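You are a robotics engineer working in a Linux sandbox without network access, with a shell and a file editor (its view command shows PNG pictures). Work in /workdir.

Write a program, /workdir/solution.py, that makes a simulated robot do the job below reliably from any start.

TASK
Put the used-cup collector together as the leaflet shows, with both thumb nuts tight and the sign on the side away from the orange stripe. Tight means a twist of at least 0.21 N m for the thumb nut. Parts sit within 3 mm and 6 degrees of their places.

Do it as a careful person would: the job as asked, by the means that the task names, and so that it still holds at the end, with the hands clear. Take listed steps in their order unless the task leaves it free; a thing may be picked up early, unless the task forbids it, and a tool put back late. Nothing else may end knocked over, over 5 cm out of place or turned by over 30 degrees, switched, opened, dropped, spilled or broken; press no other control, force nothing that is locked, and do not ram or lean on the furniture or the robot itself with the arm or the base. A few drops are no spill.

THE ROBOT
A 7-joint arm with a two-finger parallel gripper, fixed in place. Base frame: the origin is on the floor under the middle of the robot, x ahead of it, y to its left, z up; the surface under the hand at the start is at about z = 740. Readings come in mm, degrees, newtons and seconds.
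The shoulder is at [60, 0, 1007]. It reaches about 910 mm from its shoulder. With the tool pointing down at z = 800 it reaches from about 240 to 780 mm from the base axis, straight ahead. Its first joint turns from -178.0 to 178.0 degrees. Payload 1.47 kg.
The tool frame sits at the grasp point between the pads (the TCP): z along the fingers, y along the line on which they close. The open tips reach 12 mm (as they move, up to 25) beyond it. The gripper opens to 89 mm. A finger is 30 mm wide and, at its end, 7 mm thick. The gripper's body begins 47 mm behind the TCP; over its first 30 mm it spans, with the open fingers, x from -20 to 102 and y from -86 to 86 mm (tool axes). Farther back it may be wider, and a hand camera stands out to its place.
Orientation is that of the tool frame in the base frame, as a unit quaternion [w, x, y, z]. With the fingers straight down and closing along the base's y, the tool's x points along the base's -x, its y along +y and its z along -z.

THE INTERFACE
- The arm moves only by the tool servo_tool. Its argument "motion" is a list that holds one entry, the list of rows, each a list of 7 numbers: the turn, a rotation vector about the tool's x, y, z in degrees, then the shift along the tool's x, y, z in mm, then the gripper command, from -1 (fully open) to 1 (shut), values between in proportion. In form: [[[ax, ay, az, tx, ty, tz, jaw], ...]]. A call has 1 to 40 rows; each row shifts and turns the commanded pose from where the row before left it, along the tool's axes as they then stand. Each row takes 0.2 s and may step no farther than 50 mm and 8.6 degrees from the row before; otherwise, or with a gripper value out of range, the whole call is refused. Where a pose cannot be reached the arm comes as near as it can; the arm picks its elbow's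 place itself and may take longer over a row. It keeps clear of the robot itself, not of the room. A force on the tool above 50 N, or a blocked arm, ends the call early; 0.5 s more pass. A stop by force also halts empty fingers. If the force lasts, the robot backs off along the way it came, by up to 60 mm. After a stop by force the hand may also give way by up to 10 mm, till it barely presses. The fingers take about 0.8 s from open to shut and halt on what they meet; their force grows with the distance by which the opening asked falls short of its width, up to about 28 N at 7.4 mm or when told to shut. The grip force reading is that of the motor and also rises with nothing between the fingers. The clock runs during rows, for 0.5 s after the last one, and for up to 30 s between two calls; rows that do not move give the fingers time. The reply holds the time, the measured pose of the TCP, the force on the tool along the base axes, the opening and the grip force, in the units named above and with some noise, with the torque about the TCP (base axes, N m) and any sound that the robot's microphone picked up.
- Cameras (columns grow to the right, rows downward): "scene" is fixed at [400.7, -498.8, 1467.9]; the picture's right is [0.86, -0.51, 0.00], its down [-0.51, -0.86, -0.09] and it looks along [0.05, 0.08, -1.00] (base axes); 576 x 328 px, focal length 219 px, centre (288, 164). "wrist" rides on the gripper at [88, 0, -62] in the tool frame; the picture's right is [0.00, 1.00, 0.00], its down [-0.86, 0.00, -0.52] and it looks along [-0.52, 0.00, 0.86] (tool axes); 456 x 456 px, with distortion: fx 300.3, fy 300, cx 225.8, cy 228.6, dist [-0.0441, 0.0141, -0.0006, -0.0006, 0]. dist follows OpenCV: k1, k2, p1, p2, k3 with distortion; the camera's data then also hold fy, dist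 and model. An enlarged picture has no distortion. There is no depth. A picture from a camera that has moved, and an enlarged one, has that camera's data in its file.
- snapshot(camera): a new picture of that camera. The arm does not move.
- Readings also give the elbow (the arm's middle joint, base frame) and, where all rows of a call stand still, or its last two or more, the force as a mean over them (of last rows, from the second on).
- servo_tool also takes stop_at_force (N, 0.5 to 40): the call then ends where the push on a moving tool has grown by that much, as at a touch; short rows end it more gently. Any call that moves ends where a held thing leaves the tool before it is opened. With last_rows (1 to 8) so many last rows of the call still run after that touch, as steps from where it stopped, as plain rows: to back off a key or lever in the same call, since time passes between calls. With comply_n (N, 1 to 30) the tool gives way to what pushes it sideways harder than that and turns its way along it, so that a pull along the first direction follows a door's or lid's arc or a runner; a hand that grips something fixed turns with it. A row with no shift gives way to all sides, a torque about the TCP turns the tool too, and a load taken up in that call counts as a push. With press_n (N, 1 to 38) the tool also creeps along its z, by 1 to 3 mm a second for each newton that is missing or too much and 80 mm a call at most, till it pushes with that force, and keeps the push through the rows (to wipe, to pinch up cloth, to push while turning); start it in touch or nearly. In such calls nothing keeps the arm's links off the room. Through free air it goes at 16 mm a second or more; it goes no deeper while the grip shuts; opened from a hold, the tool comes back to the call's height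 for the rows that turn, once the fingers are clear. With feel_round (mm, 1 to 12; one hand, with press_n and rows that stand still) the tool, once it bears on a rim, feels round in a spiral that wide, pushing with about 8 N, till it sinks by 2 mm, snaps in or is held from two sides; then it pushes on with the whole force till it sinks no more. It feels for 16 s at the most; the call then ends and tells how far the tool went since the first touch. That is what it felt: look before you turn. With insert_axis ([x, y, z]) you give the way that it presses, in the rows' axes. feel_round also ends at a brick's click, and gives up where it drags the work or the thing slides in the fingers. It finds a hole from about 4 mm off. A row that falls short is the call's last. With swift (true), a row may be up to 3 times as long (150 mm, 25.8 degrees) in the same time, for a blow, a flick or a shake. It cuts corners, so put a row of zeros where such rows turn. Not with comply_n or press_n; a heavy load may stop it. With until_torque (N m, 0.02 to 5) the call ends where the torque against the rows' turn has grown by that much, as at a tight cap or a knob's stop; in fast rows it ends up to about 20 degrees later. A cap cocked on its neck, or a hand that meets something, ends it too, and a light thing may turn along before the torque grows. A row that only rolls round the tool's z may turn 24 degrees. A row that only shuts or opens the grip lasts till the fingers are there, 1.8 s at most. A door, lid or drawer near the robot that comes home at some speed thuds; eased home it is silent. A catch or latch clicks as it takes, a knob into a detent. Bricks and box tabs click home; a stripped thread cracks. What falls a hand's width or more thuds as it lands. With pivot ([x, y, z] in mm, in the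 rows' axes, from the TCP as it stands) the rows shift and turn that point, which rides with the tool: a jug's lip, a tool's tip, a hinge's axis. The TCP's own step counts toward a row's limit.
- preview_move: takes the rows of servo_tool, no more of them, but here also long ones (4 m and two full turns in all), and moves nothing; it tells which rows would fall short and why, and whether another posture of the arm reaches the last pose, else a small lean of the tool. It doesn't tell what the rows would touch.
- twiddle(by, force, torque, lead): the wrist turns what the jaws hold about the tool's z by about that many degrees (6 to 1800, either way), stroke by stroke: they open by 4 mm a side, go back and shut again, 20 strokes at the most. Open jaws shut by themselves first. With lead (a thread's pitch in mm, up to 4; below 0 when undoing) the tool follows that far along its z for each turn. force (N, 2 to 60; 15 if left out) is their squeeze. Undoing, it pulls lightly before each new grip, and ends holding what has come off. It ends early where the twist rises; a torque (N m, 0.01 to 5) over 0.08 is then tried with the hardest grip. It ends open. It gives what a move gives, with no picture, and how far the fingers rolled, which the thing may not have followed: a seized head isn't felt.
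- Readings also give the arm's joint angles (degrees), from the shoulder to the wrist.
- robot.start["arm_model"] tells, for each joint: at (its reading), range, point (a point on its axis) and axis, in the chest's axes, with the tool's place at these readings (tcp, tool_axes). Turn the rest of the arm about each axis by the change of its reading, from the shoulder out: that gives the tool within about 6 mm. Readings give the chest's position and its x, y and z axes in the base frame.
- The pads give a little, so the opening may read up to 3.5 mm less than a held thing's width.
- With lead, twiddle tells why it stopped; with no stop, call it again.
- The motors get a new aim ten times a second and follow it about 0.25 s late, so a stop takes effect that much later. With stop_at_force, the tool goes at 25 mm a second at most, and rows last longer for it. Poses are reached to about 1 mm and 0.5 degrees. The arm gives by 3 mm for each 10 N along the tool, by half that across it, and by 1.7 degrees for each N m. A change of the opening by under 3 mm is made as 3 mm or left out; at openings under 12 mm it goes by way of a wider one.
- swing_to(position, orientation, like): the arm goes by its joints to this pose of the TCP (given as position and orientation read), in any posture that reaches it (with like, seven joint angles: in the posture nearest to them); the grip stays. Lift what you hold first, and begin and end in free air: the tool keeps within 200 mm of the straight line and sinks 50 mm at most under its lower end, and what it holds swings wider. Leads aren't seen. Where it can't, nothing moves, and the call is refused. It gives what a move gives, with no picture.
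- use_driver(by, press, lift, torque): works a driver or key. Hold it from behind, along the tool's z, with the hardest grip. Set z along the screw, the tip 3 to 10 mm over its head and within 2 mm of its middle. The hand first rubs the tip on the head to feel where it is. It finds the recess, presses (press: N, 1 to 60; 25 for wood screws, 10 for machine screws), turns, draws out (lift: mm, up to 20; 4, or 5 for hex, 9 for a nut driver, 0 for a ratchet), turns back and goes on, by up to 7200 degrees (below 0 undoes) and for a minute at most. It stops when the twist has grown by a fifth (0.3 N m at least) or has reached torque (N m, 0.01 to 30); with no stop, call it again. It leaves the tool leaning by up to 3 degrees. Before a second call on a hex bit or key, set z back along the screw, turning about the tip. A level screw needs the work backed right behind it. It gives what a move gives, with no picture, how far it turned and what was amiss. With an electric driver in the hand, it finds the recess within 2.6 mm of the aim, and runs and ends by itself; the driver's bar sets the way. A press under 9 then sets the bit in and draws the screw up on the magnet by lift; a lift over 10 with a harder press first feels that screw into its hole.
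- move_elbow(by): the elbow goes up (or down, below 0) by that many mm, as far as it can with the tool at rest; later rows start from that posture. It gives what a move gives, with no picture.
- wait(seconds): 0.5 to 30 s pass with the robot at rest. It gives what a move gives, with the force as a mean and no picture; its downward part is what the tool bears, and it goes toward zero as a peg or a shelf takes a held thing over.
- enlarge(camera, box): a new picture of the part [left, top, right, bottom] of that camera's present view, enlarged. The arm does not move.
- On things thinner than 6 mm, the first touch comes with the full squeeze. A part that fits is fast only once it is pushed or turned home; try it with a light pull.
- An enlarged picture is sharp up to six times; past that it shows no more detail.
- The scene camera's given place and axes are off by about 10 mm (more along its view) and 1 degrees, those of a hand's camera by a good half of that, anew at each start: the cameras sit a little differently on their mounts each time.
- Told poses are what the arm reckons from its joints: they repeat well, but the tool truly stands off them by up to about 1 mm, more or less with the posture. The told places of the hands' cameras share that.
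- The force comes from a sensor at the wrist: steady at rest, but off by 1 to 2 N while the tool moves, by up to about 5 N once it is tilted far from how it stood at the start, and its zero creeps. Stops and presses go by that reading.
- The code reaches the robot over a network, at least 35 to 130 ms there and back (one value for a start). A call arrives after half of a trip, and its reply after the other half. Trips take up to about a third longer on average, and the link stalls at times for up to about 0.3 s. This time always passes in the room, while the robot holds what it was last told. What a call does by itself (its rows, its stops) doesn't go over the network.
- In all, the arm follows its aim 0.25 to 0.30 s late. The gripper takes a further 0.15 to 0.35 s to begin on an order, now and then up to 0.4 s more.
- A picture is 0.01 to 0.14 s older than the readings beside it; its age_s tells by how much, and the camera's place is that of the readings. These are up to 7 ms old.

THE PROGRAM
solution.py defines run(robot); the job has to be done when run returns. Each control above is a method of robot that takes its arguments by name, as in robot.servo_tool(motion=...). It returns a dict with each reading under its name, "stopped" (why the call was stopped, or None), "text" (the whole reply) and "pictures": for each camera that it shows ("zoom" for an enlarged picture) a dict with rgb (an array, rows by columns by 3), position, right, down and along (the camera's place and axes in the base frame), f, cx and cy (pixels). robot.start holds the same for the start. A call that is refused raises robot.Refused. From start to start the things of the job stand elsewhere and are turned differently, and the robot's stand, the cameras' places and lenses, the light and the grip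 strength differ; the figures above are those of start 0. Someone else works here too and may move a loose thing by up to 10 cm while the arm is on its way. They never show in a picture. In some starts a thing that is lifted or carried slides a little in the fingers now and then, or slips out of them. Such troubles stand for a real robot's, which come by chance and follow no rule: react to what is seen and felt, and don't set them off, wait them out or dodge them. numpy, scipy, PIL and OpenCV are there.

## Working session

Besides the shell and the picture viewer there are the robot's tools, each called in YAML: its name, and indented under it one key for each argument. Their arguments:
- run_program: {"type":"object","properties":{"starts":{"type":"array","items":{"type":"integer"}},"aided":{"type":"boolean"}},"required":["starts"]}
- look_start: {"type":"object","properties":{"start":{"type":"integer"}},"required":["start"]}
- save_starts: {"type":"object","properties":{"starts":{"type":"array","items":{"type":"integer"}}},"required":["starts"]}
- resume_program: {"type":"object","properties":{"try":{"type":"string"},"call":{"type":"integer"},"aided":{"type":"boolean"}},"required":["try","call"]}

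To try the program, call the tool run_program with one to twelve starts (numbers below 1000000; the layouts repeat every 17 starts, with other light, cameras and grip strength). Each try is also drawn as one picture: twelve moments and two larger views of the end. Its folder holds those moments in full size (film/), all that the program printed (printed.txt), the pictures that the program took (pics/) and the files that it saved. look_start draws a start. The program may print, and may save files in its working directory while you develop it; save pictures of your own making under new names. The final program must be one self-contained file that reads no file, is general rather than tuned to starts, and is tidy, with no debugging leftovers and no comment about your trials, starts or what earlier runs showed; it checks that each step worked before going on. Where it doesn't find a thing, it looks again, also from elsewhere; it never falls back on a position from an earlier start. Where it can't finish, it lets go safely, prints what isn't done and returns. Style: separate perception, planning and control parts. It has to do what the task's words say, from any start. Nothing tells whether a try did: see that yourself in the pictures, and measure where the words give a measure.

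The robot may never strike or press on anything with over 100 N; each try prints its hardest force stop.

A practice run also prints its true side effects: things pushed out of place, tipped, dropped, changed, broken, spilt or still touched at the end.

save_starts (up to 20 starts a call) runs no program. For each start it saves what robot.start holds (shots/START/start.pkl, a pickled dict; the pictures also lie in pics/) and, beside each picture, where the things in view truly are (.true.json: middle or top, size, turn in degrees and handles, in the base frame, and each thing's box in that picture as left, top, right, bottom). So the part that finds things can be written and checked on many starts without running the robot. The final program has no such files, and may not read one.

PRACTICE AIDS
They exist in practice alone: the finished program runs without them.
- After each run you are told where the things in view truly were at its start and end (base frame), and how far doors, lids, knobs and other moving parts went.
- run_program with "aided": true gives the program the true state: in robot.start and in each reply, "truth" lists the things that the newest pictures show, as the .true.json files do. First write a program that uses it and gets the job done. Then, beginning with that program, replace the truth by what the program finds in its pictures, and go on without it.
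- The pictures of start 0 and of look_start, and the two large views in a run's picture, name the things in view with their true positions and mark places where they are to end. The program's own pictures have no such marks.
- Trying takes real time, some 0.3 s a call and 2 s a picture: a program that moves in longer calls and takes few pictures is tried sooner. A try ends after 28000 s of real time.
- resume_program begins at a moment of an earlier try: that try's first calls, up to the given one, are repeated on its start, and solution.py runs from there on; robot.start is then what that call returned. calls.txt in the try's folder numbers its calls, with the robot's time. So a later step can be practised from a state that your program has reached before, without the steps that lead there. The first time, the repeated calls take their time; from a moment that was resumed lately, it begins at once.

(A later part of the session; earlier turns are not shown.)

```bash
cd /workdir/dev; cat -n src/h_job.py | sed -n 1,260p
```

```text
     1	# ============================================================================
     2	# The job
     3	# ============================================================================
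     4	
     5	class Bench:
     6	    """The robot at its table: it moves about freely and keeps track of where things are."""
     7	    ABOVE = (180, 31)  # (facing, lean) at which the hand camera looks straight down
     8	    ALL_SIDES = (ABOVE, (270, 10), (90, 10), (0, 5))
     9	    LOW_SIDES = (ABOVE, (270, -5), (90, -5))
    10	
    11	    def __init__(self, robot):
    12	        self.start, self.kinematics = robot.start, Kinematics(robot.start)
    13	        self.arm = Arm(robot, self.kinematics)
    14	        self.camera = Camera(robot.start["pictures"]["wrist"], self.kinematics.tool)
    15	        self.scene = self.planner = self.base = None
    16	        self.held = self.grip = self.hold = None  # the thing in the fingers, its grip, its pose in the tool frame
    17	
    18	    # ---- moving and looking ----
    19	
    20	    def riding(self):
    21	        """Points on everything that moves with the tool."""
    22	        points = hand_points(self.arm.opening)
    23	        return np.vstack([points, apply(self.hold, self.held.part.skin)]) if self.held else points
    24	
    25	    def swing(self, joints):
    26	        if not self.arm.swing(joints):
    27	            raise Trouble(f"the arm was stopped on its way ({self.arm.stopped})")
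    28	
    29	    def move(self, goal, step=25.):
    30	        if not self.arm.move(goal, step):
    31	            raise Trouble(f"the arm was stopped on its way ({self.arm.stopped})")
    32	
    33	    def travel(self, goal):
    34	        route = self.planner.route(self.arm.aim, self.arm.joints, goal, self.riding())
    35	        if route is None:
    36	            raise Trouble("there is no free way for the arm")
    37	        if not np.allclose(route[0], self.arm.aim):
    38	            self.move(route[0])
    39	        for joints in route[1]:
    40	            self.swing(joints)
    41	        self.move(goal)
    42	
    43	    def look(self, points=None):
    44	        """A picture of these points, or of all that the hand camera sees."""
    45	        self.arm.rest()
    46	        whole = [0, 0, self.camera.width, self.camera.width]
    47	        box = whole if points is None else self.camera.box_around(self.arm.tool, points)
    48	        return View(self.camera, self.arm.picture(box), self.arm.tool[:3, 3], self.arm.opening)
    49	
    50	    def look_from(self, target, distance, sides, points=None, blockers=()):
    51	        """Pictures of the target from about these sides (facing on the site, lean), as far as the arm gets there."""
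    52	        views = []
    53	        for facing, lean in sides:
    54	            facing += heading(self.scene.site[:3, 0])
    55	            tool = self.planner.viewpoint(target, distance, facing, lean, self.riding(), blockers)
    56	            if tool is not None:
    57	                self.travel(tool)
    58	                views.append(self.look(points))
    59	        return views
    60	
    61	    def others(self, thing):
    62	        """All things but this one, with the held thing where it is now."""
    63	        if self.held:
    64	            self.held.at = self.arm.tool @ self.hold
    65	        return [other for other in self.scene.things + [self.held] if other and other is not thing]
    66	
    67	    # ---- finding things ----
    68	
    69	    def find_base(self):
    70	        """Sweeps the table with the camera till the base is seen; sets up the scene around it."""
    71	        foot = self.kinematics.shoulder * [1, 1, 0]
    72	        self.move(shifted(self.arm.aim, max(TABLE + 370 - self.arm.aim[2, 3], 0) * Z))
    73	        first = heading(self.arm.tool[:3, 3] - foot)
    74	        for radius, aside in itertools.product((430, 520), (0, -25, 25, -50, 50, -80, 80)):
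    75	            bearing = first + aside
    76	            joints = self.kinematics.solve(hand(foot + turn(Z, bearing) @ [radius, 0, TABLE + 370], bearing + 180, 31))
    77	            if joints is None:
    78	                continue
    79	            self.swing(joints)
    80	            view = self.look()
    81	            places = grid(pose([*view.pose[:2, 3], TABLE]), (-340, 340), (-340, 340), 8)
    82	            for guess in candidates([view], BASE, ways_to_lie(BASE, np.eye(4)), places, 8, 1, 2):
    83	                sighting = measure([view], BASE, guess, slack(8, 4, .7, 3))
    84	                if sighting.edges > .6 and sighting.in_view > .4:
    85	                    site = levelled(sighting.at)
    86	                    if site[:3, 0] @ (site[:3, 3] - foot) < 0:
    87	                        site = site @ HALF_TURN
    88	                    self.scene = Scene(site, self.kinematics.shoulder, self.start["pictures"]["scene"]["position"])
    89	                    self.planner = Planner(self.kinematics, self.scene, self.camera)
    90	                    self.base = Thing(BASE, site)
    91	                    self.scene.things.append(self.base)
    92	                    return view
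    93	        raise Trouble("the base is nowhere to be seen")
    94	
    95	    def survey(self):
    96	        """Looks over the table, sets the camera right by the base, and finds all parts."""
    97	        views = [self.find_base()]
    98	        site = self.scene.site
    99	        self.scene.unseen = [(Bulk((560, 900), (0, 140), (10, 0)), site)]
   100	        for x, y, distance, side in ((-20, 290, 420, self.ABOVE), (-20, 30, 380, (270, 0)), (-20, 0, 380, self.ABOVE),
   101	                                     (-20, -280, 400, self.ABOVE), (110, -320, 380, self.ABOVE),
   102	                                     (-30, -260, 420, (270, 5)), (0, -30, 380, (90, 0)), (-40, 260, 420, (90, 5))):
   103	            views += self.look_from(apply(site, (x, y, 20)), distance, [side])
   104	        for spread in slack(9, 5, .7, 2), slack(3, 3, .7, 1):
   105	            sightings = [(view, measure([view], BASE, self.base.at, spread)) for view in views]
   106	            good = [(view, sighting.at) for view, sighting in sightings if sighting.edges > .5 and sighting.in_view > .7]
   107	            if len(good) < 3:
   108	                raise Trouble("the base does not show well enough to set the camera by it")
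   109	            self.base.at = calibrate(self.camera, good, levelled(self.base.at))
   110	        note("calibration", len(good), twist_of(self.camera.mount), twist_of(self.base.at))
   111	        self.scene.things.append(Thing(RISERS, levelled(self.base.at)))
   112	        self.search_table(views)
   113	        for part, holder in HOLDERS.items():
   114	            standing = [levelled(thing.at) for thing in self.scene.of(part) if thing.upright]
   115	            for at in standing or find(views, holder, self.scene.open_table(6), 6, self.scene.things):
   116	                self.scene.things.append(Thing(holder, at))
   117	        self.scene.unseen = []
   118	        note("things", len(views), [(t.part.name, twist_of(inverse(self.base.at) @ t.at).round().tolist()) for t in self.scene.things])
   119	
   120	    def take_stock(self, views):
   121	        """Notes the missing parts that these pictures show; True if none is missing any more."""
   122	        for part, count in KIT.items():
   123	            missing = count - len(self.scene.of(part))
   124	            for at in find(views, part, self.scene.open_table(6), 6, self.scene.things, missing) if missing else ():
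   125	                self.scene.things.append(Thing(part, at))
   126	        return all(len(self.scene.of(part)) == count for part, count in KIT.items())
   127	
   128	    def search_table(self, views):
   129	        """Adds pictures from all over the table to these, till every part is found."""
   130	        for side in self.ALL_SIDES[:3]:
   131	            if len(views) > 5 and self.take_stock(views):
   132	                return
   133	            for x, y in (120, 320), (-100, 300), (-140, 0), (-100, -300), (140, -320):
   134	                views += self.look_from(apply(self.scene.site, (x, y, 20)), 360, [side])
   135	        self.take_stock(views)
   136	
   137	    def find_stripe(self):
   138	        """Turns the base's frame so that its x points away from the orange stripe."""
   139	        front, plain = apply(self.base.at, [(-58, y, z) for y in (-70, 70) for z in (-10, 30)]), 0
   140	        for facing in 50, -50, 25, -25:
   141	            for view in self.look_from(front.mean(0), 330, [(facing, -20)], front):
   142	                orange, in_view = stripe_share(view, self.base.at)
   143	                note("stripe", orange, in_view, view=view)
   144	                if in_view > .5 and orange > .5:
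   145	                    return
   146	                plain += in_view > .5
   147	        if plain < 2:
   148	            raise Trouble("the front of the base does not show")
   149	        self.base.at = self.base.at @ HALF_TURN
   150	
   151	    def locate(self, thing):
   152	        """Measures a loose thing from above, and searches for it and its neighbours if they are not as they were."""
   153	        near = [other for other in self.scene.things if other.loose and other is not thing
   154	                and np.linalg.norm(other.middle - thing.middle) < 170]
   155	        for view in [] if thing.doubtful else self.look_from(thing.middle, 250 + .4 * thing.part.size, [self.ABOVE]):
   156	            for other in [thing] + near:
   157	                spread = slack(4, 3, 3, 3) if other.part is PLATE else slack(4, 1.5, 2, 5)
   158	                sighting = measure([view], other.part, other.at, spread, self.others(other))
   159	                if other is thing: note("locate", sighting, other.part, view=view)
   160	                if other is not thing:
   161	                    other.doubtful = sighting.merit < .3 and sighting.in_view > .7
   162	                elif sighting.merit > .62 and (thing.upright or thing.part is SIGN):
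   163	                    thing.at = right_way_round([view], thing.part, sighting.at)
   164	                else:
   165	                    thing.doubtful = True
   166	        if thing.doubtful:
   167	            places = sorted(grid(self.scene.site, (-130, 131), (-360, 361), 240),
   168	                            key=lambda place: np.linalg.norm(place - thing.middle))
   169	            if not any(self.search(thing, place) for place in [thing.middle] + places):
   170	                raise Trouble(f"the {thing.part.name} is nowhere to be seen")
   171	        for other in near:
   172	            if other.doubtful:
   173	                self.search(other, other.middle)
   174	
   175	    def search(self, thing, place):
   176	        """Looks for a thing that has been moved or has fallen, around this place; True if it is found."""
   177	        centre, others = np.r_[place[:2], TABLE + 70], [other for other in self.others(thing) if not other.doubtful]
   178	        region = centre + list(itertools.product((-170, 170), (-170, 170), (-70, 60)))
   179	        views = self.look_from(centre, 400, self.ALL_SIDES, region)
   180	        guesses = find_fallen(views, thing, centre, 150, 6, others, [thing.at])
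   181	        for view in views: note("search", *[x for g in guesses[:3] for x in (g, thing.part)], view=view)
   182	        best = None
   183	        for guess in guesses[:4]:
   184	            if guess.merit > (.85 * best.merit if best else .25):
   185	                middle = apply(guess.at, thing.part.middle)
   186	                around = middle + (thing.part.size / 2 + 15) * np.r_[np.eye(3), -np.eye(3)]
   187	                views = self.look_from(middle, 200 + .5 * thing.part.size, self.LOW_SIDES, around, others)
   188	                for sighting in find_fallen(views, thing, middle, 12, 3, others, [guess.at])[:1]:
   189	                    for view in views: note("examined", sighting, thing.part, view=view)
   190	                    if sighting.merit > (best.merit if best else .45):
   191	                        best = sighting
   192	        if best:
   193	            for holder in self.scene.of(HOLDERS.get(thing.part)):
   194	                if best.at[2, 2] > .97 and abs(best.at[2, 3] - holder.at[2, 3]) < 8:
   195	                    holder.at = levelled(best.at)
   196	            thing.at, thing.doubtful = best.at, False
   197	        return best is not None
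   198	
   199	
   200	class Assembly(Bench):
   201	    """Builds the collector step by step."""
   202	    TRIES = 7
   203	    TWIST = .3  # N m to tighten the nuts with
   204	
   205	    def keep_trying(self, step):
   206	        """Repeats a step, clearing up after each trouble, till it goes through."""
   207	        for attempt in range(self.TRIES):
   208	            try:
   209	                if attempt:
   210	                    self.recover()
   211	                return step()
   212	            except Trouble as trouble:
   213	                note("TROUBLE", str(trouble))
   214	                if attempt == self.TRIES - 1:
   215	                    raise
   216	                print(f"Trying again: {trouble}.")
   217	
   218	    # ---- picking up ----
   219	
   220	    def pick(self, thing, grip, hold, spin):
   221	        """Takes the thing with this grasp, and lifts it."""
   222	        arm, part, thing.at = self.arm, thing.part, thing.at @ spin
   223	        thing.tried.append(thing.at @ hold)
   224	        arm.set_fingers(grip.opening)
   225	        standoff = tip_reach(grip.opening) + 10 - apply(inverse(hold), part.skin)[:, 2].min()
   226	        self.travel(self.planner.way_out(thing.at @ hold, int(np.clip(standoff, 20, 70)), self.riding()))
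   227	        view = self.look(thing.skin)
   228	        flat = part is not PLATE and settled(part, thing.at, self.base.at[2, 3]) is not None
   229	        spread = slack(2.5, .15, .3, 1.5) if flat else slack(2.5, 2, 1.5, 1.5)
   230	        if part is SIGN and thing.upright:
   231	            spread[4] = 2.5  # it may lean in its holder
   232	        sighting = measure([view], part, thing.at, spread, self.others(thing), levelled(thing.at, thing.at[2, 3]))
   233	        note("before grasp", sighting, part, twist_of(hold), view=view)
   234	        if sighting.in_view > .3:
   235	            if sighting.merit < .3:
   236	                thing.doubtful = True
   237	                raise Trouble(f"the {part.name} is not where it was")
   238	            thing.at = sighting.at
   239	        tool, clear = thing.at @ hold, arm.aim
   240	        self.move(backed(tool, (inverse(clear) @ tool)[2, 3]))
   241	        if not arm.feel(tool, 4):
   242	            note("met", twist_of(inverse(tool) @ arm.tool), arm.force, arm.torque, arm.opening, arm.stopped, view=self.look())
   243	            short = (inverse(arm.tool) @ tool)[2, 3]
   244	            if short > max(.85 * grip.bite, 2):
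   245	                self.move(clear)
   246	                raise Trouble(f"the fingers met something on the way to the {part.name}")
   247	            self.move(backed(tool, short + tip_reach(grip.width) - tip_reach(grip.opening)))
   248	        arm.set_fingers(0)
   249	        note("grip", arm.opening, arm.force)
   250	        if not max(grip.width - 4.5, 1) < arm.opening < grip.width + 4:
   251	            arm.set_fingers(grip.opening)
   252	            self.move(clear)
   253	            raise Trouble(f"the fingers missed the {part.name}")
   254	        self.scene.things.remove(thing)
   255	        self.held, self.grip, thing.source = thing, grip, thing.at
   256	        self.hold = shifted(inverse(hold), (inverse(arm.tool) @ tool)[:3, 3] * [1, 0, 1])
   257	        self.move(shifted(arm.aim, 15 * Z), 5)
   258	        self.move(shifted(arm.aim, 25 * Z), 10)
   259	        self.check_hold()
   260	
```

```bash
cd /workdir/dev; cat -n src/h_job.py | sed -n 260,520p; cat dbg.py rl.py t7.py x.py ed.py build.sh last.sh
```

```text
   260	
   261	    def check_hold(self, also=np.zeros((0, 3))):
   262	        """Measures how the held thing sits in the fingers now; returns the picture, which `also` shows these points."""
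   263	        part, skin = self.held.part, apply(self.arm.tool @ self.hold, self.held.part.skin)
   264	        view = self.look(np.vstack([also, skin, skin - 8 * Z]))
   265	        across = view.tool[:3, 1]
   266	        level = unit(np.cross(across, Z)) if abs(across[2]) < .9 else view.tool[:3, 0]
   267	        pads = pose(apply(view.tool, (tip_reach(self.arm.opening) - self.grip.bite) * Z),
   268	                    np.c_[level, across, np.cross(level, across)])
   269	        best = None
   270	        # It may have slid down, or also swung between the pads, a little or a lot.
   271	        for spread in [.15, .4, 5, .3, .4, .3], [3, .6, 7, .5, 7, .5], [5, .6, 9, .5, 25, .5]:
   272	            if best is None or best.edges < .7:
   273	                sighting = measure([view], part, view.tool @ self.hold, np.array(spread), self.others(self.held), pads)
   274	                if best is None or sighting.edges > best.edges + .1:
   275	                    best = sighting
   276	        note("in hand", best, part, twist_of(inverse(pads) @ best.at @ inverse(view.tool @ self.hold) @ pads), self.arm.opening, self.arm.force, view=view)
   277	        if self.arm.opening < 1 or best.merit < .2:
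   278	            raise Trouble(f"the {part.name} is not in the fingers as it was")
   279	        self.hold = inverse(view.tool) @ best.at
   280	        return view
   281	
   282	    # ---- putting down ----
   283	
   284	    def carrying_to(self, at):
   285	        """The tool pose that brings the held thing to `at`, with as little turning as its shape allows."""
   286	        now = self.arm.aim @ self.hold
   287	        at = max((at @ spin for spin in spins(self.held.part)), key=lambda p: np.sum(p[:3, :3] * now[:3, :3]))
   288	        if not self.held.part.symmetry:
   289	            at = pose(at[:3, 3], turn_between(now[:3, 2], at[:3, 2]) @ now[:3, :3])
   290	        return at @ inverse(self.hold)
   291	
   292	    def bring_over(self, at, height):
   293	        """Carries the held thing to this height above the pose `at`."""
   294	        hold = inverse(self.hold)
   295	        spin = self.planner.stance(self.held.part, shifted(at, 2 * Z), self.grip, hold, margin=.3)[1]
   296	        if spin is None:
   297	            raise Trouble(f"the {self.held.part.name} cannot be put there as it is held")
   298	        self.travel(shifted(at @ spin @ hold, height * Z))
   299	
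   300	    def lower(self, target, depth):
   301	        """Lowers the held thing into a seat that is this deep; True if it went all the way down."""
   302	        def standing_off():
   303	            return apply(self.arm.tool @ self.hold - target, self.held.part.middle)[2]
   304	
   305	        self.move(self.carrying_to(shifted(target, (depth + 4) * Z)), 5)
   306	        self.arm.feel(self.carrying_to(shifted(target, -3 * Z)), 5)
   307	        note("lowered", twist_of(inverse(target) @ self.arm.tool @ self.hold), self.arm.stopped, self.arm.force, self.arm.torque)
   308	        if depth and standing_off() > 2 and self.arm.opening > 1:
   309	            self.arm.search_hole(-Z, 4, 8)
   310	            note("searched", twist_of(inverse(target) @ self.arm.tool @ self.hold), self.arm.stopped)
   311	        if self.arm.opening < 1:
   312	            raise Trouble(f"the {self.held.part.name} has left the fingers")
   313	        return standing_off() < 2
   314	
   315	    def insert(self, carrier, seat, depth):
   316	        """Brings the held thing over its seat on the carrier and lowers it in; returns where the seat was seen."""
   317	        part = self.held.part
   318	        self.bring_over(carrier.at @ seat, depth + 18)
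   319	        for _ in range(3):
   320	            view = self.check_hold(apply(carrier.at @ seat, 1.3 * part.skin[part.skin[:, 2] < depth]))
   321	            sighting = measure([view], carrier.part, carrier.at, slack(1.2, .3, .1, .2), self.others(carrier))
   322	            note("carrier", sighting, carrier.part, twist_of(inverse(carrier.at) @ sighting.at), view=view)
   323	            target = (sighting.at if sighting.edges > .5 and sighting.in_view > .15 else carrier.at) @ seat
   324	            if self.lower(target, depth):
   325	                return target
   326	            self.move(self.carrying_to(shifted(target, (depth + 18) * Z)), 10)
   327	        raise Trouble(f"the {part.name} does not go in")
   328	
   329	    def let_go(self):
   330	        """Opens the fingers and draws them back."""
   331	        self.held.at = self.arm.tool @ self.hold
   332	        self.arm.set_fingers(self.grip.opening)
   333	        self.scene.things.append(self.held)
   334	        self.held = None
   335	        self.move(self.planner.way_out(self.arm.aim, 70, self.riding()), 10)
   336	
   337	    def set_down(self, at):
   338	        """Puts the held thing on the table, or back into its holder."""
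   339	        holders = self.scene.of(HOLDERS.get(self.held.part))
   340	        depth = max([h.skin[:, 2].max() - TABLE for h in holders if np.linalg.norm((h.at - at)[:2, 3]) < 15] + [0])
   341	        self.bring_over(at, depth + 25)
   342	        self.check_hold()
   343	        self.move(self.carrying_to(shifted(at, (depth + 15) * Z)), 10)
   344	        self.lower(at, depth)
   345	        self.held.doubtful = True
   346	        self.let_go()
   347	
   348	    def recover(self):
   349	        """Gets the hand empty after a trouble."""
   350	        self.arm.rest()
   351	        if self.held and self.arm.opening < 1:
   352	            note("dropped", self.held.part, apply(inverse(self.base.at), self.arm.tool[:3, 3]), view=self.look())
   353	            thing, self.held = self.held, None
   354	            thing.at = shifted(thing.source, (self.arm.tool @ self.hold - thing.source)[:3, 3] * [1, 1, 0])
   355	            thing.doubtful, thing.tried = True, []
   356	            self.scene.things.append(thing)
   357	            self.move(self.planner.way_out(self.arm.aim, 70, self.riding()), 10)
   358	            self.arm.set_fingers(Arm.WIDEST)
   359	        if self.held:
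   360	            self.set_down(self.held.source)
   361	
   362	    # ---- the steps ----
   363	
   364	    def fit(self, part, carrier, seat, depth):
   365	        """Finds a loose part and puts it at its seat on the carrier, into which it goes by `depth`."""
   366	        def attempt():
   367	            place = carrier.at @ seat
   368	            if len(self.scene.of(part)) < KIT[part]:
   369	                self.search_table([])
   370	            loose = [thing for thing in self.scene.of(part) if thing.loose]
   371	            if not loose:
   372	                raise Trouble(f"the {part.name} is nowhere to be seen")
   373	            thing = min(loose, key=lambda other: np.linalg.norm(other.middle - place[:3, 3]))
   374	            thing.seat = place
   375	            self.locate(thing)
   376	            if not same_pose(part, thing.at, place, 3.5, 5):
   377	                self.take(thing)
   378	                place = self.insert(carrier, seat, depth)
   379	                self.let_go()
   380	                view = self.look(thing.skin)
   381	                sighting = measure([view], part, place, slack(1.5, 1.5, 1.5, 1.5), self.others(thing))
   382	                note("fitted", sighting, part, twist_of(inverse(place) @ sighting.at), view=view)
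   383	                if sighting.merit < .25 or not same_pose(part, sighting.at, place, 3.5, 5):
   384	                    raise Trouble(f"the {part.name} does not seem to sit in its place")
   385	                thing.at = sighting.at
   386	            thing.at, thing.loose = thing.at if part is PLATE else place, False
   387	            note("done", part)
   388	            return thing
   389	
   390	        return self.keep_trying(attempt)
   391	
   392	    def take(self, thing):
   393	        """Picks a thing up so that it can go to its seat; one that lies awkwardly is first set down another way."""
   394	        for _ in range(3):
   395	            resting = None if thing.part is PLATE else settled(thing.part, thing.at, self.base.at[2, 3])
   396	            thing.at = thing.at if resting is None else resting
   397	            grasp = self.planner.grasp(thing, thing.seat)
   398	            if grasp:
   399	                return self.pick(thing, *grasp)
   400	            stopover = self.planner.stopover(thing)
   401	            if stopover is None:
   402	                break
   403	            note("stopover", thing.part, twist_of(inverse(self.base.at) @ stopover[0]))
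   404	            self.pick(thing, *stopover[1])
   405	            self.set_down(stopover[0])
   406	            thing.tried = []
   407	            self.locate(thing)
   408	        thing.doubtful = True
   409	        raise Trouble(f"there is no way to take the {thing.part.name}")
   410	
   411	    def straddle(self, thing):
   412	        """Puts the open fingers round a fitted thing, as straight from above as may be."""
   413	        grip = thing.part.grips[0]
   414	        for hold, _ in self.planner.holds(thing.part, grip):
   415	            spin = self.planner.stance(thing.part, thing.at, grip, hold, [thing], margin=.3)[1]
   416	            if spin is not None:
   417	                self.arm.set_fingers(grip.opening)
   418	                self.travel(backed(thing.at @ spin @ hold, 40))
   419	                return self.move(thing.at @ spin @ hold, 10)
   420	        raise Trouble(f"the {thing.part.name} is out of reach")
   421	
   422	    @staticmethod
   423	    def gap_under(nut):
   424	        return THREAD + (nut.at - nut.seat)[2, 3]
   425	
   426	    def turn_nut(self, nut, turns, **options):
   427	        """Turns a nut on its post and measures where that leaves it; returns why the turning stopped, if it did."""
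   428	        self.straddle(nut)
   429	        self.arm.twiddle(360 * turns, lead=PITCH * np.sign(turns), **options)
   430	        stopped = self.arm.stopped or ""
   431	        view = self.look(nut.middle + 1.5 * (nut.skin - nut.middle))
   432	        expected = shifted(nut.at, -min(turns * PITCH, self.gap_under(nut)) * Z)
   433	        sighting = measure([view], NUT, expected, slack(.1, 3, .1, .1))
   434	        nut.at = shifted(nut.at, (sighting.at - nut.at)[2, 3] * Z)
   435	        note("turned", sighting, NUT, turns, stopped, "gap", self.gap_under(nut), view=view)
   436	        self.move(backed(self.arm.aim, 40))
   437	        return stopped
   438	
   439	    def run_down(self, nut):
   440	        """Turns a nut down its thread till it nearly meets the plate; bearing on it alone, it would lever it up."""
   441	        while (gap := self.gap_under(nut)) > 1.7:
   442	            self.turn_nut(nut, min((gap - 1) / PITCH, 2.5))
   443	            if self.gap_under(nut) > gap - .1:
   444	                self.turn_nut(nut, -.5)
   445	                raise Trouble("a thumb nut does not run down its thread")
   446	
   447	    def tighten(self, nut):
   448	        if "torque asked for" not in self.turn_nut(nut, 2.5, torque=self.TWIST):
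   449	            raise Trouble("a thumb nut has not taken the full twist")
   450	        if self.gap_under(nut) > 1.7:
   451	            self.turn_nut(nut, -1)
   452	            raise Trouble("a thumb nut is fast but not down on the plate")
   453	
   454	    def stand_straight(self, sign):
   455	        """Nudges the sign upright in its slot, where it has play, by nearly closing the fingers on it."""
   456	        self.straddle(sign)
   457	        self.arm.set_fingers(sign.part.grips[0].width + 3)
   458	        self.arm.rest(1)
   459	        self.arm.set_fingers(sign.part.grips[0].opening)
   460	        view = self.look(sign.skin)
   461	        sighting = measure([view], SIGN, sign.at, np.array([.5, 1, .5, .5, 3, .5]), self.others(sign), sign.at)
   462	        note("straight", sighting, SIGN, twist_of(inverse(sign.at) @ sighting.at), view=view)
   463	        self.move(backed(self.arm.aim, 50), 10)
   464	        if not same_pose(SIGN, sighting.at, sign.at, 2.5, 2):
   465	            raise Trouble("the sign leans in its slot")
   466	
   467	    def fit_nuts(self):
   468	        height = PLATE_FOOT + PLATE_TOP + THREAD
   469	        first, second = [self.fit(NUT, self.base, pose((0, side * POST_Y, height)), POST_TOP - height) for side in SIDES]
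   470	        for action, nut in ((self.run_down, second), (self.run_down, first), (self.tighten, first),
   471	                            (self.tighten, second), (self.tighten, first)):
   472	            self.keep_trying(lambda: action(nut))
   473	
   474	    def fit_sign(self):
   475	        sign = self.fit(SIGN, self.scene.of(PLATE)[0], pose((SLOT_X, 0, PLATE_TOP)), SLOT_TOP - PLATE_TOP)
   476	        self.keep_trying(lambda: self.stand_straight(sign))
   477	
   478	    def steps(self):
   479	        """The leaflet's steps in their order, as (name, action)."""
   480	        def one(part):
   481	            return self.scene.of(part)[0]
   482	
   483	        return [
   484	            ("finding the parts", lambda: self.keep_trying(self.survey)),
   485	            ("finding the stripe", lambda: self.keep_trying(self.find_stripe)),
   486	            ("the drain bottle", lambda: self.fit(BOTTLE, self.base, pose((0, 0, DECK)), 8)),
   487	            ("the cup tubes", lambda: [self.fit(TUBE, self.base, pose((0, side * SPIGOT_Y, DECK)), 12) for side in SIDES]),
   488	            ("the top plate", lambda: self.fit(PLATE, self.base, pose((0, 0, PLATE_FOOT)), POST_TOP - PLATE_FOOT)),
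   489	            ("the thumb nuts", self.fit_nuts),
   490	            ("the funnel", lambda: self.fit(FUNNEL, one(PLATE), pose((0, 0, COLLAR_TOP - SPOUT)), SPOUT)),
   491	            ("the strainer", lambda: self.fit(STRAINER, one(FUNNEL), pose((0, 0, LEDGE)), 70 - LEDGE)),
   492	            ("the sign", self.fit_sign)]
   493	
   494	    def withdraw(self):
   495	        """Puts down whatever is still held, and takes the hand clear of everything."""
   496	        try:
   497	            self.recover()
   498	        except Trouble:
   499	            if self.held:
   500	                self.arm.feel(shifted(self.arm.aim, (TABLE - self.arm.aim[2, 3]) * Z), 4)
   501	                self.let_go()
   502	        if self.scene:
   503	            self.look_from(apply(self.scene.site, (-60, 0, 100)), 380, [self.ABOVE])
   504	
   505	
   506	def run(robot):
   507	    job = Assembly(robot)
   508	    steps = job.steps()
   509	    try:
   510	        while steps:
   511	            steps[0][1]()
   512	            steps.pop(0)
   513	        print("The collector is put together.")
   514	    except (Trouble, robot.Refused) as trouble:
   515	        print(f"Stopped: {trouble}. Not done: {', '.join(name for name, _ in steps)}.")
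   516	    try:
   517	        job.withdraw()
   518	    except (Trouble, robot.Refused) as trouble:
   519	        print(f"The hand could not be taken clear: {trouble}.")


# ---- development only ----
import pickle, time, traceback, copy
np.set_printoptions(suppress=True, precision=2, linewidth=250)
_LOG = []
_PARTS = {p.name: p for p in list(globals().values()) if isinstance(p, Part)}
class _Proxy:
    def __init__(s, robot, n=0):
        s.r, s.n, s.start, s.Refused, s.f = robot, n, robot.start, robot.Refused, open('calls_full.txt', 'w')
    def __getattr__(s, name):
        def call(**k):
            s.n += 1
            a = dict(k)
            if 'motion' in a: m = np.array(a.pop('motion')[0]); a['rows'] = len(m); a['sum'] = m[:, :6].sum(0).round(2).tolist(); a['jaw'] = round(m[-1, 6], 2)
            if 'position' in a: a = {q: np.round(v, 1).tolist() for q, v in a.items() if q != 'orientation'}
            try: r = getattr(s.r, name)(**k)
            except s.Refused as e: print(s.n, name, a, 'REFUSED', e, file=s.f, flush=True); raise
            print(s.n, name, a, '->', *[r.get(q) for q in ('position', 'force', 'ft_torque', 'grip_width', 'finger_force', 'stopped') if r.get(q) is not None],
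                  [l for l in r['text'].split('\n') if ':' not in l[:18] or 'sound' in l[:18]] if name != 'enlarge' else '', file=s.f, flush=True)
            s.last = r
            return r
        return call
def _overlay(view, items):
    im = (255 * (np.clip(view.rgb[..., ::-1], 0, 255) / 255.) ** .6).astype(np.uint8).copy()
    im[view.free == 0] = im[view.free == 0] * .8 + np.array([0, 0, 25])
    for k, (part, at) in enumerate(items):
        P, n = view.outline(part.shape, at, 7)
        for p in view.project(apply(at, P)):
            cv2.circle(im, tuple(np.round(p * 16).astype(int).tolist()), 12, [(0, 255, 0), (255, 0, 255)][k % 2], -1, cv2.LINE_AA, 4)
    return im
def _state(j):
    th = lambda t: (t.part.name, {k: v for k, v in t.__dict__.items() if isinstance(v, (np.ndarray, bool, np.bool_, int, float, type(None)))})
    return dict(call=j.arm.robot.n, things=[th(t) for t in j.scene.things] if j.scene else [], held=j.held and th(j.held), hold=j.hold, grip=j.held and j.held.part.grips.index(j.grip),
                aim=j.arm.aim, tool=j.arm.tool, jaw=j.arm.jaw, opening=j.arm.opening, mount=j.camera.mount)
def note(tag, *a, view=None):
    out, items = [], []
    for i, x in enumerate(a):
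        if isinstance(x, Sighting):
            items.append((a[i + 1], x.at))
            b = note.job.base.at if note.job.base else np.eye(4)
            l = inverse(b) @ x.at
            out.append('m%.2f e%.2f v%.2f at%s tilt%.1f' % (x.merit, x.edges, x.in_view, l[:3, 3].round(1), angle_between(l[:3, 2], Z)))
        elif isinstance(x, Part): out[:0] = [x.name] * (x.name not in out)
        elif isinstance(x, float): out.append('%.2f' % x)
        else: out.append(str(x)[:40] if isinstance(x, str) and x.startswith('stopped in') else str(x))
    k = len(_LOG)
    if not (_LOG and tag in ('search', 'examined') and out == note.last): print(f'{k}/{note.job.arm.robot.n} {tag}:', *out, file=note.f, flush=True)
    note.last = out
    _LOG.append(dict(tag=tag, items=[(p.name, at) for p, at in items], pic=getattr(view, 'raw', None), **_state(note.job)))
    if view is not None:
        im = _overlay(view, items); cv2.putText(im, f'{k} {tag}', (3, 14), 0, .55, (0, 255, 255), 1); cv2.imwrite('n%03d.png' % k, im)
_view_init = View.__init__
def _vi(self, camera, picture, tcp, opening):
    _view_init(self, camera, picture, tcp, opening); self.raw = dict(picture, tcp=tcp, opening=opening)
View.__init__ = _vi
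_asm_init = Assembly.__init__
def _ai(self, robot):
    _asm_init(self, robot); note.job = self
Assembly.__init__ = _ai
def resume(robot, folder, k):
    D = pickle.load(open(f'/workdir/runs/{folder}/log.pkl', 'rb')); e = D['log'][k]
    now = robot.start; robot.start = D['start']; job = Assembly(robot); robot.n = e['call']
    if 'position' not in now: now = robot.wait(seconds=.5)
    job.arm._read(now); job.arm.aim, job.arm.jaw, job.camera.mount = e['aim'], e['jaw'], e['mount']
    job.scene = Scene(D['site'], job.kinematics.shoulder, D['start']['pictures']['scene']['position']); job.planner = Planner(job.kinematics, job.scene, job.camera)
    def th(x):
        t = Thing(_PARTS[x[0]], None); t.__dict__.update(x[1]); return t
    job.scene.things = [th(x) for x in e['things']]; job.held, job.hold = e['held'] and th(e['held']), e['hold']
    job.grip = job.held and job.held.part.grips[e.get('grip') or 0]
    job.base = job.scene.of(BASE)[0]
    if not job.scene.of(RISERS): job.scene.things.append(Thing(RISERS, levelled(job.base.at)))
    return job
_run = run
def run(robot):
    t0 = time.time(); note.f = open('notes.txt', 'w')
    try: globals().get('experiment', _run)(_Proxy(robot))
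    except Exception: traceback.print_exc(limit=-2)
    print('real %.0f s, cpu %.0f s' % (time.time() - t0, time.process_time()))
    j = note.job
    pickle.dump(dict(log=_LOG, start=dict(j.start), site=j.scene and j.scene.site), open('log.pkl', 'wb'))
from env import *
PARTS={p.name:p for p in list(globals().values()) if isinstance(p,Part)}
class Run:
    def __init__(s,name):
        s.dir=glob.glob(f'/workdir/runs/{name}*')[0]; s.D=pickle.load(open(s.dir+'/log.pkl','rb')); s.L=s.D['log']; st=s.D['start']
        s.K=Kinematics(st); s.cam=Camera(st['pictures']['wrist'],s.K.tool)
    def view(s,k):
        e=s.L[k]; s.cam.mount=e['mount']; return View(s.cam,e['pic'],e['pic'].get('tcp',e['tool'][:3,3]),e['pic'].get('opening',e['opening']))
    def base(s,k): return [t for t in s.L[k]['things'] if t[0]=='base'][0][1]['at']
    def scene(s,k):
        e=s.L[k]; S=Scene(s.D['site'],s.K.shoulder,s.D['start']['pictures']['scene']['position'])
        for n,d in e['things']:
            t=Thing(PARTS[n],None); t.__dict__.update(d); S.things.append(t)
        if not S.of(RISERS): S.things.append(Thing(RISERS,levelled(S.of(BASE)[0].at)))
        s.cam.mount=e['mount']
        return S,Planner(s.K,S,s.cam)
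from lay import *
def scene_of(n):
    T=truth(n); b=[t for t in T if t['name']=='cup collector base']
    B=pose([*b[0]['centre'][:2],740],turn(Z,b[0]['yaw']+90)) if b else pose([510,-100,740])
    s=pickle.load(open(f'/workdir/shots/{n}/start.pkl','rb')); K=Kinematics(s); cam=Camera(s['pictures']['wrist'],K.tool)
    S=Scene(B,K.shoulder,s['pictures']['scene']['position']); S.things=[Thing(BASE,B),Thing(RISERS,B),Thing(SIGN_HOLDER,B@pose((-95,-335,0)))]
    for t in T:
        if t['name'] in NAMES:
            p=NAMES[t['name']]; at=pose([*t['centre'][:2],t['foot_top_z'][0] if p is not PLATE else 750],turn(Z,t['yaw']+90))
            if t['tilt']>60:
                at=pose([*t['centre'][:2],740],turn(Z,{0:heading(B[:3,0])-60,5:-125,12:100}[n]))@p.rests[1]; at=shifted(at,(np.array(t['centre'])-apply(at,p.middle))*[1,1,0]); S.things.append(Thing(FUNNEL_STAND,B@pose((0,-333,0))))
            elif p is FUNNEL: S.things.append(Thing(FUNNEL_STAND,at))
            S.things.append(Thing(p,at))
    return S,K,cam
def jobs_of(S):
    B=S.site; PL=B@pose((0,0,PLATE_FOOT)); FU=PL@pose((0,0,COLLAR_TOP-SPOUT))
    return [(S.of(BOTTLE)[0],B@pose((0,0,DECK)))]+[(t,B@pose((0,s*82,DECK))) for t,s in zip(S.of(TUBE),SIDES)]+[(S.of(PLATE)[0],PL)]+[(t,PL@pose((0,s*147,13.5))) for t,s in zip(S.of(NUT),SIDES)]+[(S.of(FUNNEL)[0],FU),(S.of(STRAINER)[0],FU@pose((0,0,LEDGE))),(S.of(SIGN)[0],PL@pose((45,0,6)))]
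if __name__=='__main__':
  for n in map(int,sys.argv[1:]):
    S,K,cam=scene_of(n); P=Planner(K,S,cam); B=S.site
    out=[]
    for th,seat in jobs_of(S):
        t0=time.time(); g=P.grasp(th,seat); p=th.part
        if g is None: out.append(p.name[-6:]+' NONE'); th.at=seat; th.loose=False; continue
        g,h,sp0=g; h=sp0@h
        tool=th.at@h; d,spin=P.stance(p,seat,g,h,[th]); t2=seat@spin@h; t1_=time.time()
        pts=np.vstack([hand_points(g.width),apply(inverse(h),p.skin)])
        S.things.remove(th); q=K.solve(shifted(tool,40*Z)); r=P.route(shifted(tool,40*Z),q,shifted(t2,40*Z),pts); S.things.append(th); th.at=seat; th.loose=False
        f=lambda T:'%d'%(angle_between(T[:3,2],-Z))
        out.append('%s%s %s>%s r%s(%.0f,%.0f)'%(p.name[-4:],"'"*p.grips.index(g),f(tool),f(t2),'NONE' if r is None else '%d@%d'%(len(r[1]),r[0][2,3]-740),t1_-t0,time.time()-t1_))
    print(n,'|'.join(out),flush=True)


def experiment(robot):
    if robot.start['time_s'] < 400:
        job = resume(robot, '032_start111', 2); arm = job.arm
        cam = np.array(job.start['pictures']['scene']['position'])
        for f in (0, 60, -60, 120, -120):
          tool = hand((0, 0, 0), heading(job.scene.site[:3, 0]) + f, -70)
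          tool = shifted(tool, cam - 60 * Z - apply(tool @ job.camera.on_tool, 260 * Z))
          if job.kinematics.solve(tool) is not None:
            job.travel(tool); note('cam', f, view=job.look()); break
        arm.set_fingers(0)
        t = job.base.at @ hand((-35, -185, 8 + tip_reach(0) - 4), 0, 0)
        job.travel(shifted(t, 60 * Z)); job.move(t, 10)
        arm.feel(shifted(t, 35 * job.base.at[:3, 1]), 25); print(arm.stopped, arm.force, (inverse(job.base.at) @ arm.tool)[:3, 3])
        job.move(t, 10); job.move(shifted(t, 80 * Z)); job.look_from(job.base.middle, 400, [job.ABOVE])
    else:
        job = resume(robot, '032_start114', 100); arm = job.arm
        sign = job.scene.of(SIGN)[0]
        def tell(tag):
            r = robot.enlarge(camera='wrist', box=[0, 0, 456, 456]); T = {t['name']: t for t in r['truth']}
            s, p = T.get('cup sign'), T.get('top plate')
            print(tag, s and (s['centre'], s.get('tilt')), p and p['centre'], arm.opening)
        tell('start')
        job.straddle(sign); mid = arm.aim; tell('straddled')
        for side in (1, -1):
            arm.feel(shifted(mid, side * 17.5 * sign.at[:3, 0]), 1.5); job.move(mid, 5); arm.rest(2); tell('pushed %d' % side)
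        for w in (7, 7, 5.5, 0, 0):
            arm.set_fingers(w); arm.rest(1); tell('caged'); arm.set_fingers(28); arm.rest(2); tell('released %s' % w)
def edit(p,*pairs):
    p='/workdir/dev/src/'+p if not p.startswith('/') else p
    s=open(p).read()
    for a,b in pairs:
        if isinstance(a,tuple):
            i=s.index(a[0]); j=s.index(a[1],i) if a[1] else len(s); s=s[:i]+b+s[j:]
        else:
            assert a in s,(p,a); s=s.replace(a,b)
    open(p,'w').write(s)
#!/bin/bash
cd /workdir/dev; cat src/*.py $@ dbg.py > ../solution.py; python -m py_compile ../solution.py && wc -l ../solution.py
#!/bin/bash
cd /workdir/runs; d=$(ls -d [0-9]* | tail -1); echo $d; cd $d; grep -vE "${3:-XXXX}" notes.txt | tail -${1:-30} | cut -c1-230; [ "${2:-0}" != 0 ] && tail -$2 calls_full.txt | sed 's/\["joints allow[^"]*"//; s/np.float64//; s/; the commanded pose now lies[^\[]*//' | grep -v enlarge | cut -c1-520
```

```bash
cd /workdir/runs; ls | tail -12; grep -h twiddle 03[0-2]*/calls_full.txt | sed 's/.*-> //' | sed 's/^\[[^]]*\] \[[^]]*\] \[[^]]*\]//' | cut -c1-330 | sed 's/[0-9]\+ degrees/N degrees/g; s/^ [0-9.]* [0-9.]* //' | cut -c1-200 | sort | uniq -c | sort -rn | head -20; grep -h "carrier:" 03[0-2]*/notes.txt | cut -c1-60 | awk '{print $3,$4,$5,$6,$7}' | sort | head -70 | column -c 200
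```

```text
027_start110
028_start124
028_start126
029_start124
030_start126
031_start124
032_start111
032_start112
032_start113
032_start114
033_start111
034_start114
     10 []
      6 the twist at the wrist rose to the torque asked for []
      1 it turns too hard, or the strokes slip, at about 0.42 N m []
      1 it turns too hard, or the strokes slip, at about 0.26 N m []bash: column: command not found
```

```bash
cd /workdir/dev; cat t19.py t14.py lay.py env.py; grep -h "locate:" ../runs/03[0-2]*/notes.txt | awk '{print $3,$4,$5,$6,$7}' | sort | column -c 200; nproc
```

```text
from rl import *
from PIL import Image
def pic_of(d,name):
    j=json.load(open(f'{d}/pics/{name}.json')); j['rgb']=np.array(Image.open(f'{d}/pics/{name}.png').convert('RGB')); return j
def view_of(R,name,opening=88.9):
    p=pic_of(R.dir,name); cam=pose(p['position'],Camera.axes(p)); tool=cam@inverse(R.cam.on_tool)
    return View(R.cam,p,tool[:3,3],opening)
if __name__=='__main__':
    R=Run('032_start112'); print(R.cam.balance, sorted(x[-12:-4] for x in glob.glob(R.dir+'/pics/*zoom.png'))[:4])
    v=view_of(R,'012_zoom'); B=pose([431,-361,740],turn(Z,-45))
    px=v.project(apply(B,BASE.flecks)); c=v.read(v.rgb,px)[0]; print(c[:6], np.median(v.rgb[...,1]), v.paint_match('dark',apply(B,BASE.flecks)))
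    s=measure([v],BASE,B,slack(8,4,.7,3)); print(s.edges,s.in_view,s.merit)
    im=R.D['start']['pictures']['wrist']['rgb']; print(im[-56:-16,10:50].mean((0,1)),im[-56:-16,-50:-10].mean((0,1)))
from t7 import *
rng=np.random.default_rng(int(sys.argv[2]))
def solve(P,S,th,depth=0):
    g=P.grasp(th,th.seat)
    if g:
        tool=th.at@g[2]@g[1]; sp=P.stance(th.part,th.seat,g[0],g[1],[th])[1]
        return 'g%d:%d>%d'%(th.part.grips.index(g[0]),angle_between(tool[:3,2],-Z),angle_between((th.seat@sp@g[1])[:3,2],-Z))
    if depth>2: return 'FAIL'
    s=P.stopover(th)
    if s is None: return 'NONE'+('(nopick)' if not any(P.picks(th,g) for g in th.part.grips) else '')
    rest=min(th.part.rests,key=lambda r:abs(r[2,2]-s[0][2,2]-.01*(th.part is FUNNEL)))
    th.at=pose([*s[0][:2,3],740],turn(Z,heading(s[0][:3,2])))@rest
    return 'so,'+solve(P,S,th,depth+1)
for n in map(int,sys.argv[2:]):
    S,K,cam=scene_of(n); P=Planner(K,S,cam); out=[]
    for th,seat in jobs_of(S):
        p=th.part; th.seat=seat; src=th.at
        for ri,rest in enumerate(p.rests):
            if ri==0 or p.name[-4:] not in sys.argv[1].split(','): continue
            res=[]
            for k in range(4 if p is SIGN else 2):
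                for _ in range(100):
                    a=rng.uniform(0,360) if p is not SIGN else heading(S.site[:3,0])+180*(k%2)+rng.normal(0,20)
                    at=pose([*src[:2,3],740],turn(Z,a))@pose((rng.uniform(5,35),0,0))@rest
                    if p is SIGN and k>1: at=at@end_for_end(SIGN)
                    th.at=at
                    if gap(th.skin,S.obstacles([th]))>1: break
                t0=time.time(); res.append(solve(P,S,th)+('(%.0fs)'%(time.time()-t0) if time.time()-t0>40 else ''))
            out.append('%s%d: %s'%(p.name[-4:],ri,' '.join(res)))
        th.at=seat; th.loose=False
    print(n,' | '.join(out),flush=True)
from env import *
NAMES={'drain bottle':BOTTLE,'top plate':PLATE,'cup tube':TUBE,'drain funnel':FUNNEL,'strainer':STRAINER,'cup sign':SIGN,'thumb nut':NUT}
def truth(n):
    T={}
    for f in glob.glob(f'/workdir/shots/{n}/pics/*.true.json'):
        j=json.load(open(f)); j=j if isinstance(j,list) else j.get('things',j)
        for t in j: T[(t['name'],tuple(t['centre']))]=t
    for f in glob.glob(f'/workdir/runs/009_start*/log.pkl'):
        if int(f.split('start')[1].split('/')[0])%17==n:
            for e in pickle.load(open(f,'rb')):
                for t in e['truth']: T[(t['name'],tuple(t['centre']))]=t
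    out=[]
    for t in T.values():
        if not any(o['name']==t['name'] and np.linalg.norm(np.subtract(o['centre'],t['centre']))<15 for o in out): out.append(t)
    return out
if __name__=='__main__':
  for n in range(17):
    T=truth(n); b=[t for t in T if t['name']=='cup collector base']
    B=pose([*b[0]['centre'][:2],740],turn(Z,b[0]['yaw']+90)) if b else None
    print(n,'' if b else 'NOBASE',' '.join('%s(%d,%d|r%d%s)'%(t['name'].split()[-1][:4],*(apply(inverse(B),t['centre'])[:2] if b else t['centre'][:2]),np.hypot(t['centre'][0]-60,t['centre'][1]),' t%d'%t['tilt'] if t['tilt']>1 else '') for t in T if t['name'] in NAMES))
import pickle,glob,time,json,sys
for f in sorted(glob.glob('/workdir/dev/src/*.py')): exec(compile(open(f).read(),f,'exec'))
from mont import mont
np.set_printoptions(suppress=True,precision=2,linewidth=200)
def overlay(view,items,sc=1):
    im=(255*(np.clip(view.rgb[...,::-1],0,255)/255.)**.7).astype(np.uint8).copy(); im[view.free==0]=im[view.free==0]//2+np.array([0,0,60],np.uint8)
    for k,(part,at) in enumerate(items):
        P,n=view.outline(part.shape,at)
        for p in view.project(apply(at,P)): cv2.circle(im,tuple(np.round(p*16).astype(int).tolist()),12,[(0,255,0),(255,0,255),(0,255,255)][k%3],-1,cv2.LINE_AA,4)
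    return cv2.resize(im,None,fx=sc,fy=sc,interpolation=cv2.INTER_AREA)
2bash: column: command not found
```

```bash
cd /workdir/runs; grep -h "carrier:" 03[0-2]*/notes.txt | sed 's/.*carrier: //; s/ at\[.*//' | sort | paste -sd'|' ; echo; grep -h "locate:" 03[0-2]*/notes.txt | sed 's/.*locate: //; s/ at\[.*//' | sort | paste -sd'|'; echo; grep -h "fitted:" 03[0-2]*/notes.txt | sed 's/.*fitted: //; s/ at\[.*//' | sort | paste -sd'|'; grep -h twiddle 032_start113/calls_full.txt | cut -c1-300
```

```text
base m0.00 e0.00 v0.00|base m0.00 e0.00 v0.00|base m0.00 e0.00 v0.00|base m0.03 e0.47 v0.03|base m0.09 e0.80 v0.07|base m0.20 e0.89 v0.13|base m0.21 e0.89 v0.13|base m0.22 e0.78 v0.17|base m0.23 e0.91 v0.13|base m0.24 e0.90 v0.08|base m0.25 e0.73 v0.18|base m0.30 e0.87 v0.21|base m0.31 e0.88 v0.21|base m0.37 e0.80 v0.27|base m0.38 e0.84 v0.27|base m0.41 e0.82 v0.43|base m0.41 e0.88 v0.22|base m0.47 e0.71 v0.20|base m0.81 e0.84 v0.49|drain funnel m0.86 e0.86 v0.60|top plate m0.66 e0.66 v0.42|top plate m0.79 e0.79 v0.87

cup tube m0.62 e0.83 v1.00|cup tube m0.71 e0.81 v0.98|cup tube m0.80 e0.80 v1.00|cup tube m0.87 e0.87 v0.98|cup tube m0.87 e0.87 v0.99|cup tube m0.87 e0.87 v1.00|drain bottle m0.97 e0.97 v1.00|drain bottle m0.98 e0.98 v1.00|drain bottle m0.98 e0.98 v1.00|drain funnel m0.85 e0.85 v1.00|drain funnel m0.98 e0.98 v1.00|sign m0.88 e0.88 v0.81|strainer m0.94 e0.94 v1.00|thumb nut m0.77 e0.77 v1.00|thumb nut m0.83 e0.83 v1.00|thumb nut m0.85 e0.85 v1.00|thumb nut m0.86 e0.86 v1.00|thumb nut m0.91 e0.91 v1.00|top plate m0.67 e0.67 v0.97|top plate m0.76 e0.76 v0.95|top plate m0.79 e0.79 v0.92

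cup tube m0.81 e0.81 v0.78|cup tube m0.84 e0.84 v0.80|cup tube m0.84 e0.84 v0.83|cup tube m0.87 e0.87 v0.67|cup tube m0.87 e0.87 v0.82|cup tube m0.91 e0.91 v0.83|drain bottle m0.80 e0.80 v1.00|drain bottle m0.84 e0.84 v1.00|drain bottle m0.84 e0.84 v1.00|drain bottle m0.85 e0.85 v0.98|drain funnel m0.80 e0.80 v0.72|sign m0.52 e0.52 v0.90|strainer m0.82 e0.82 v0.73|thumb nut m0.58 e0.58 v0.95|thumb nut m0.58 e0.58 v0.97|thumb nut m0.62 e0.62 v0.95|thumb nut m0.63 e0.63 v0.94|thumb nut m0.67 e0.79 v0.26|thumb nut m0.71 e0.71 v1.00|top plate m0.51 e0.75 v0.88|top plate m0.77 e0.77 v0.80|top plate m0.79 e0.79 v0.74
225 twiddle {'by': 900.0, 'lead': np.float64(1.25)} -> [464.3, -256.2, 923.4] [0.1, 0.0, 0.2] [-0.02, 0.01, 0.01] 44.4 0.0 []
233 twiddle {'by': 900.0, 'lead': np.float64(1.25)} -> [464.5, -256.4, 919.7] [0.1, 0.1, -0.2] [-0.04, 0.01, 0.01] 44.4 0.0 []
241 twiddle {'by': 900.0, 'lead': np.float64(1.25)} -> [256.6, -464.8, 921.8] [0.0, 0.6, -0.2] [-0.11, 0.0, 0.01] 44.0 0.0 []
249 twiddle {'by': 900.0, 'lead': np.float64(1.25)} -> [256.4, -463.6, 918.8] [0.0, 0.3, 0.0] [-0.06, 0.0, 0.01] 44.0 0.1 []
257 twiddle {'by': 283.16520754359226, 'lead': np.float64(1.25)} -> [256.8, -464.3, 918.8] [-0.2, 0.3, 0.0] [-0.07, -0.04, 0.01] 44.4 0.0 []
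265 twiddle {'by': 900.0, 'lead': np.float64(1.25), 'torque': 0.3} -> [256.2, -464.3, 917.9] [0.1, 0.2, 0.1] [-0.05, 0.01, 0.01] 45.2 0.1 the twist at the wrist rose to the torque asked for []
273 twiddle {'by': 900.0, 'lead': np.float64(1.25), 'torque': 0.3} -> [465.0, -256.6, 918.4] [0.0, 0.3, -0.2] [-0.06, 0.0, 0.02] 44.0 0.1 it turns too hard, or the strokes slip, at about 0.26 N m []
282 twiddle {'by': 900.0, 'lead': np.float64(1.25), 'torque': 0.3} -> [464.1, -256.4, 919.6] [0.0, -0.1, -0.1] [-0.01, -0.01, 0.01] 45.2 0.1 the twist at the wrist rose to the torque asked for []
290 twiddle {'by': 900.0, 'lead': np.float64(1.25), 'torque': 0.3} -> [256.1, -464.2, 918.3] [-0.2, 0.5, -0.1] [-0.09, -0.04, 0.02] 44.4 0.2 the twist at the wrist rose to the torque asked for []
```

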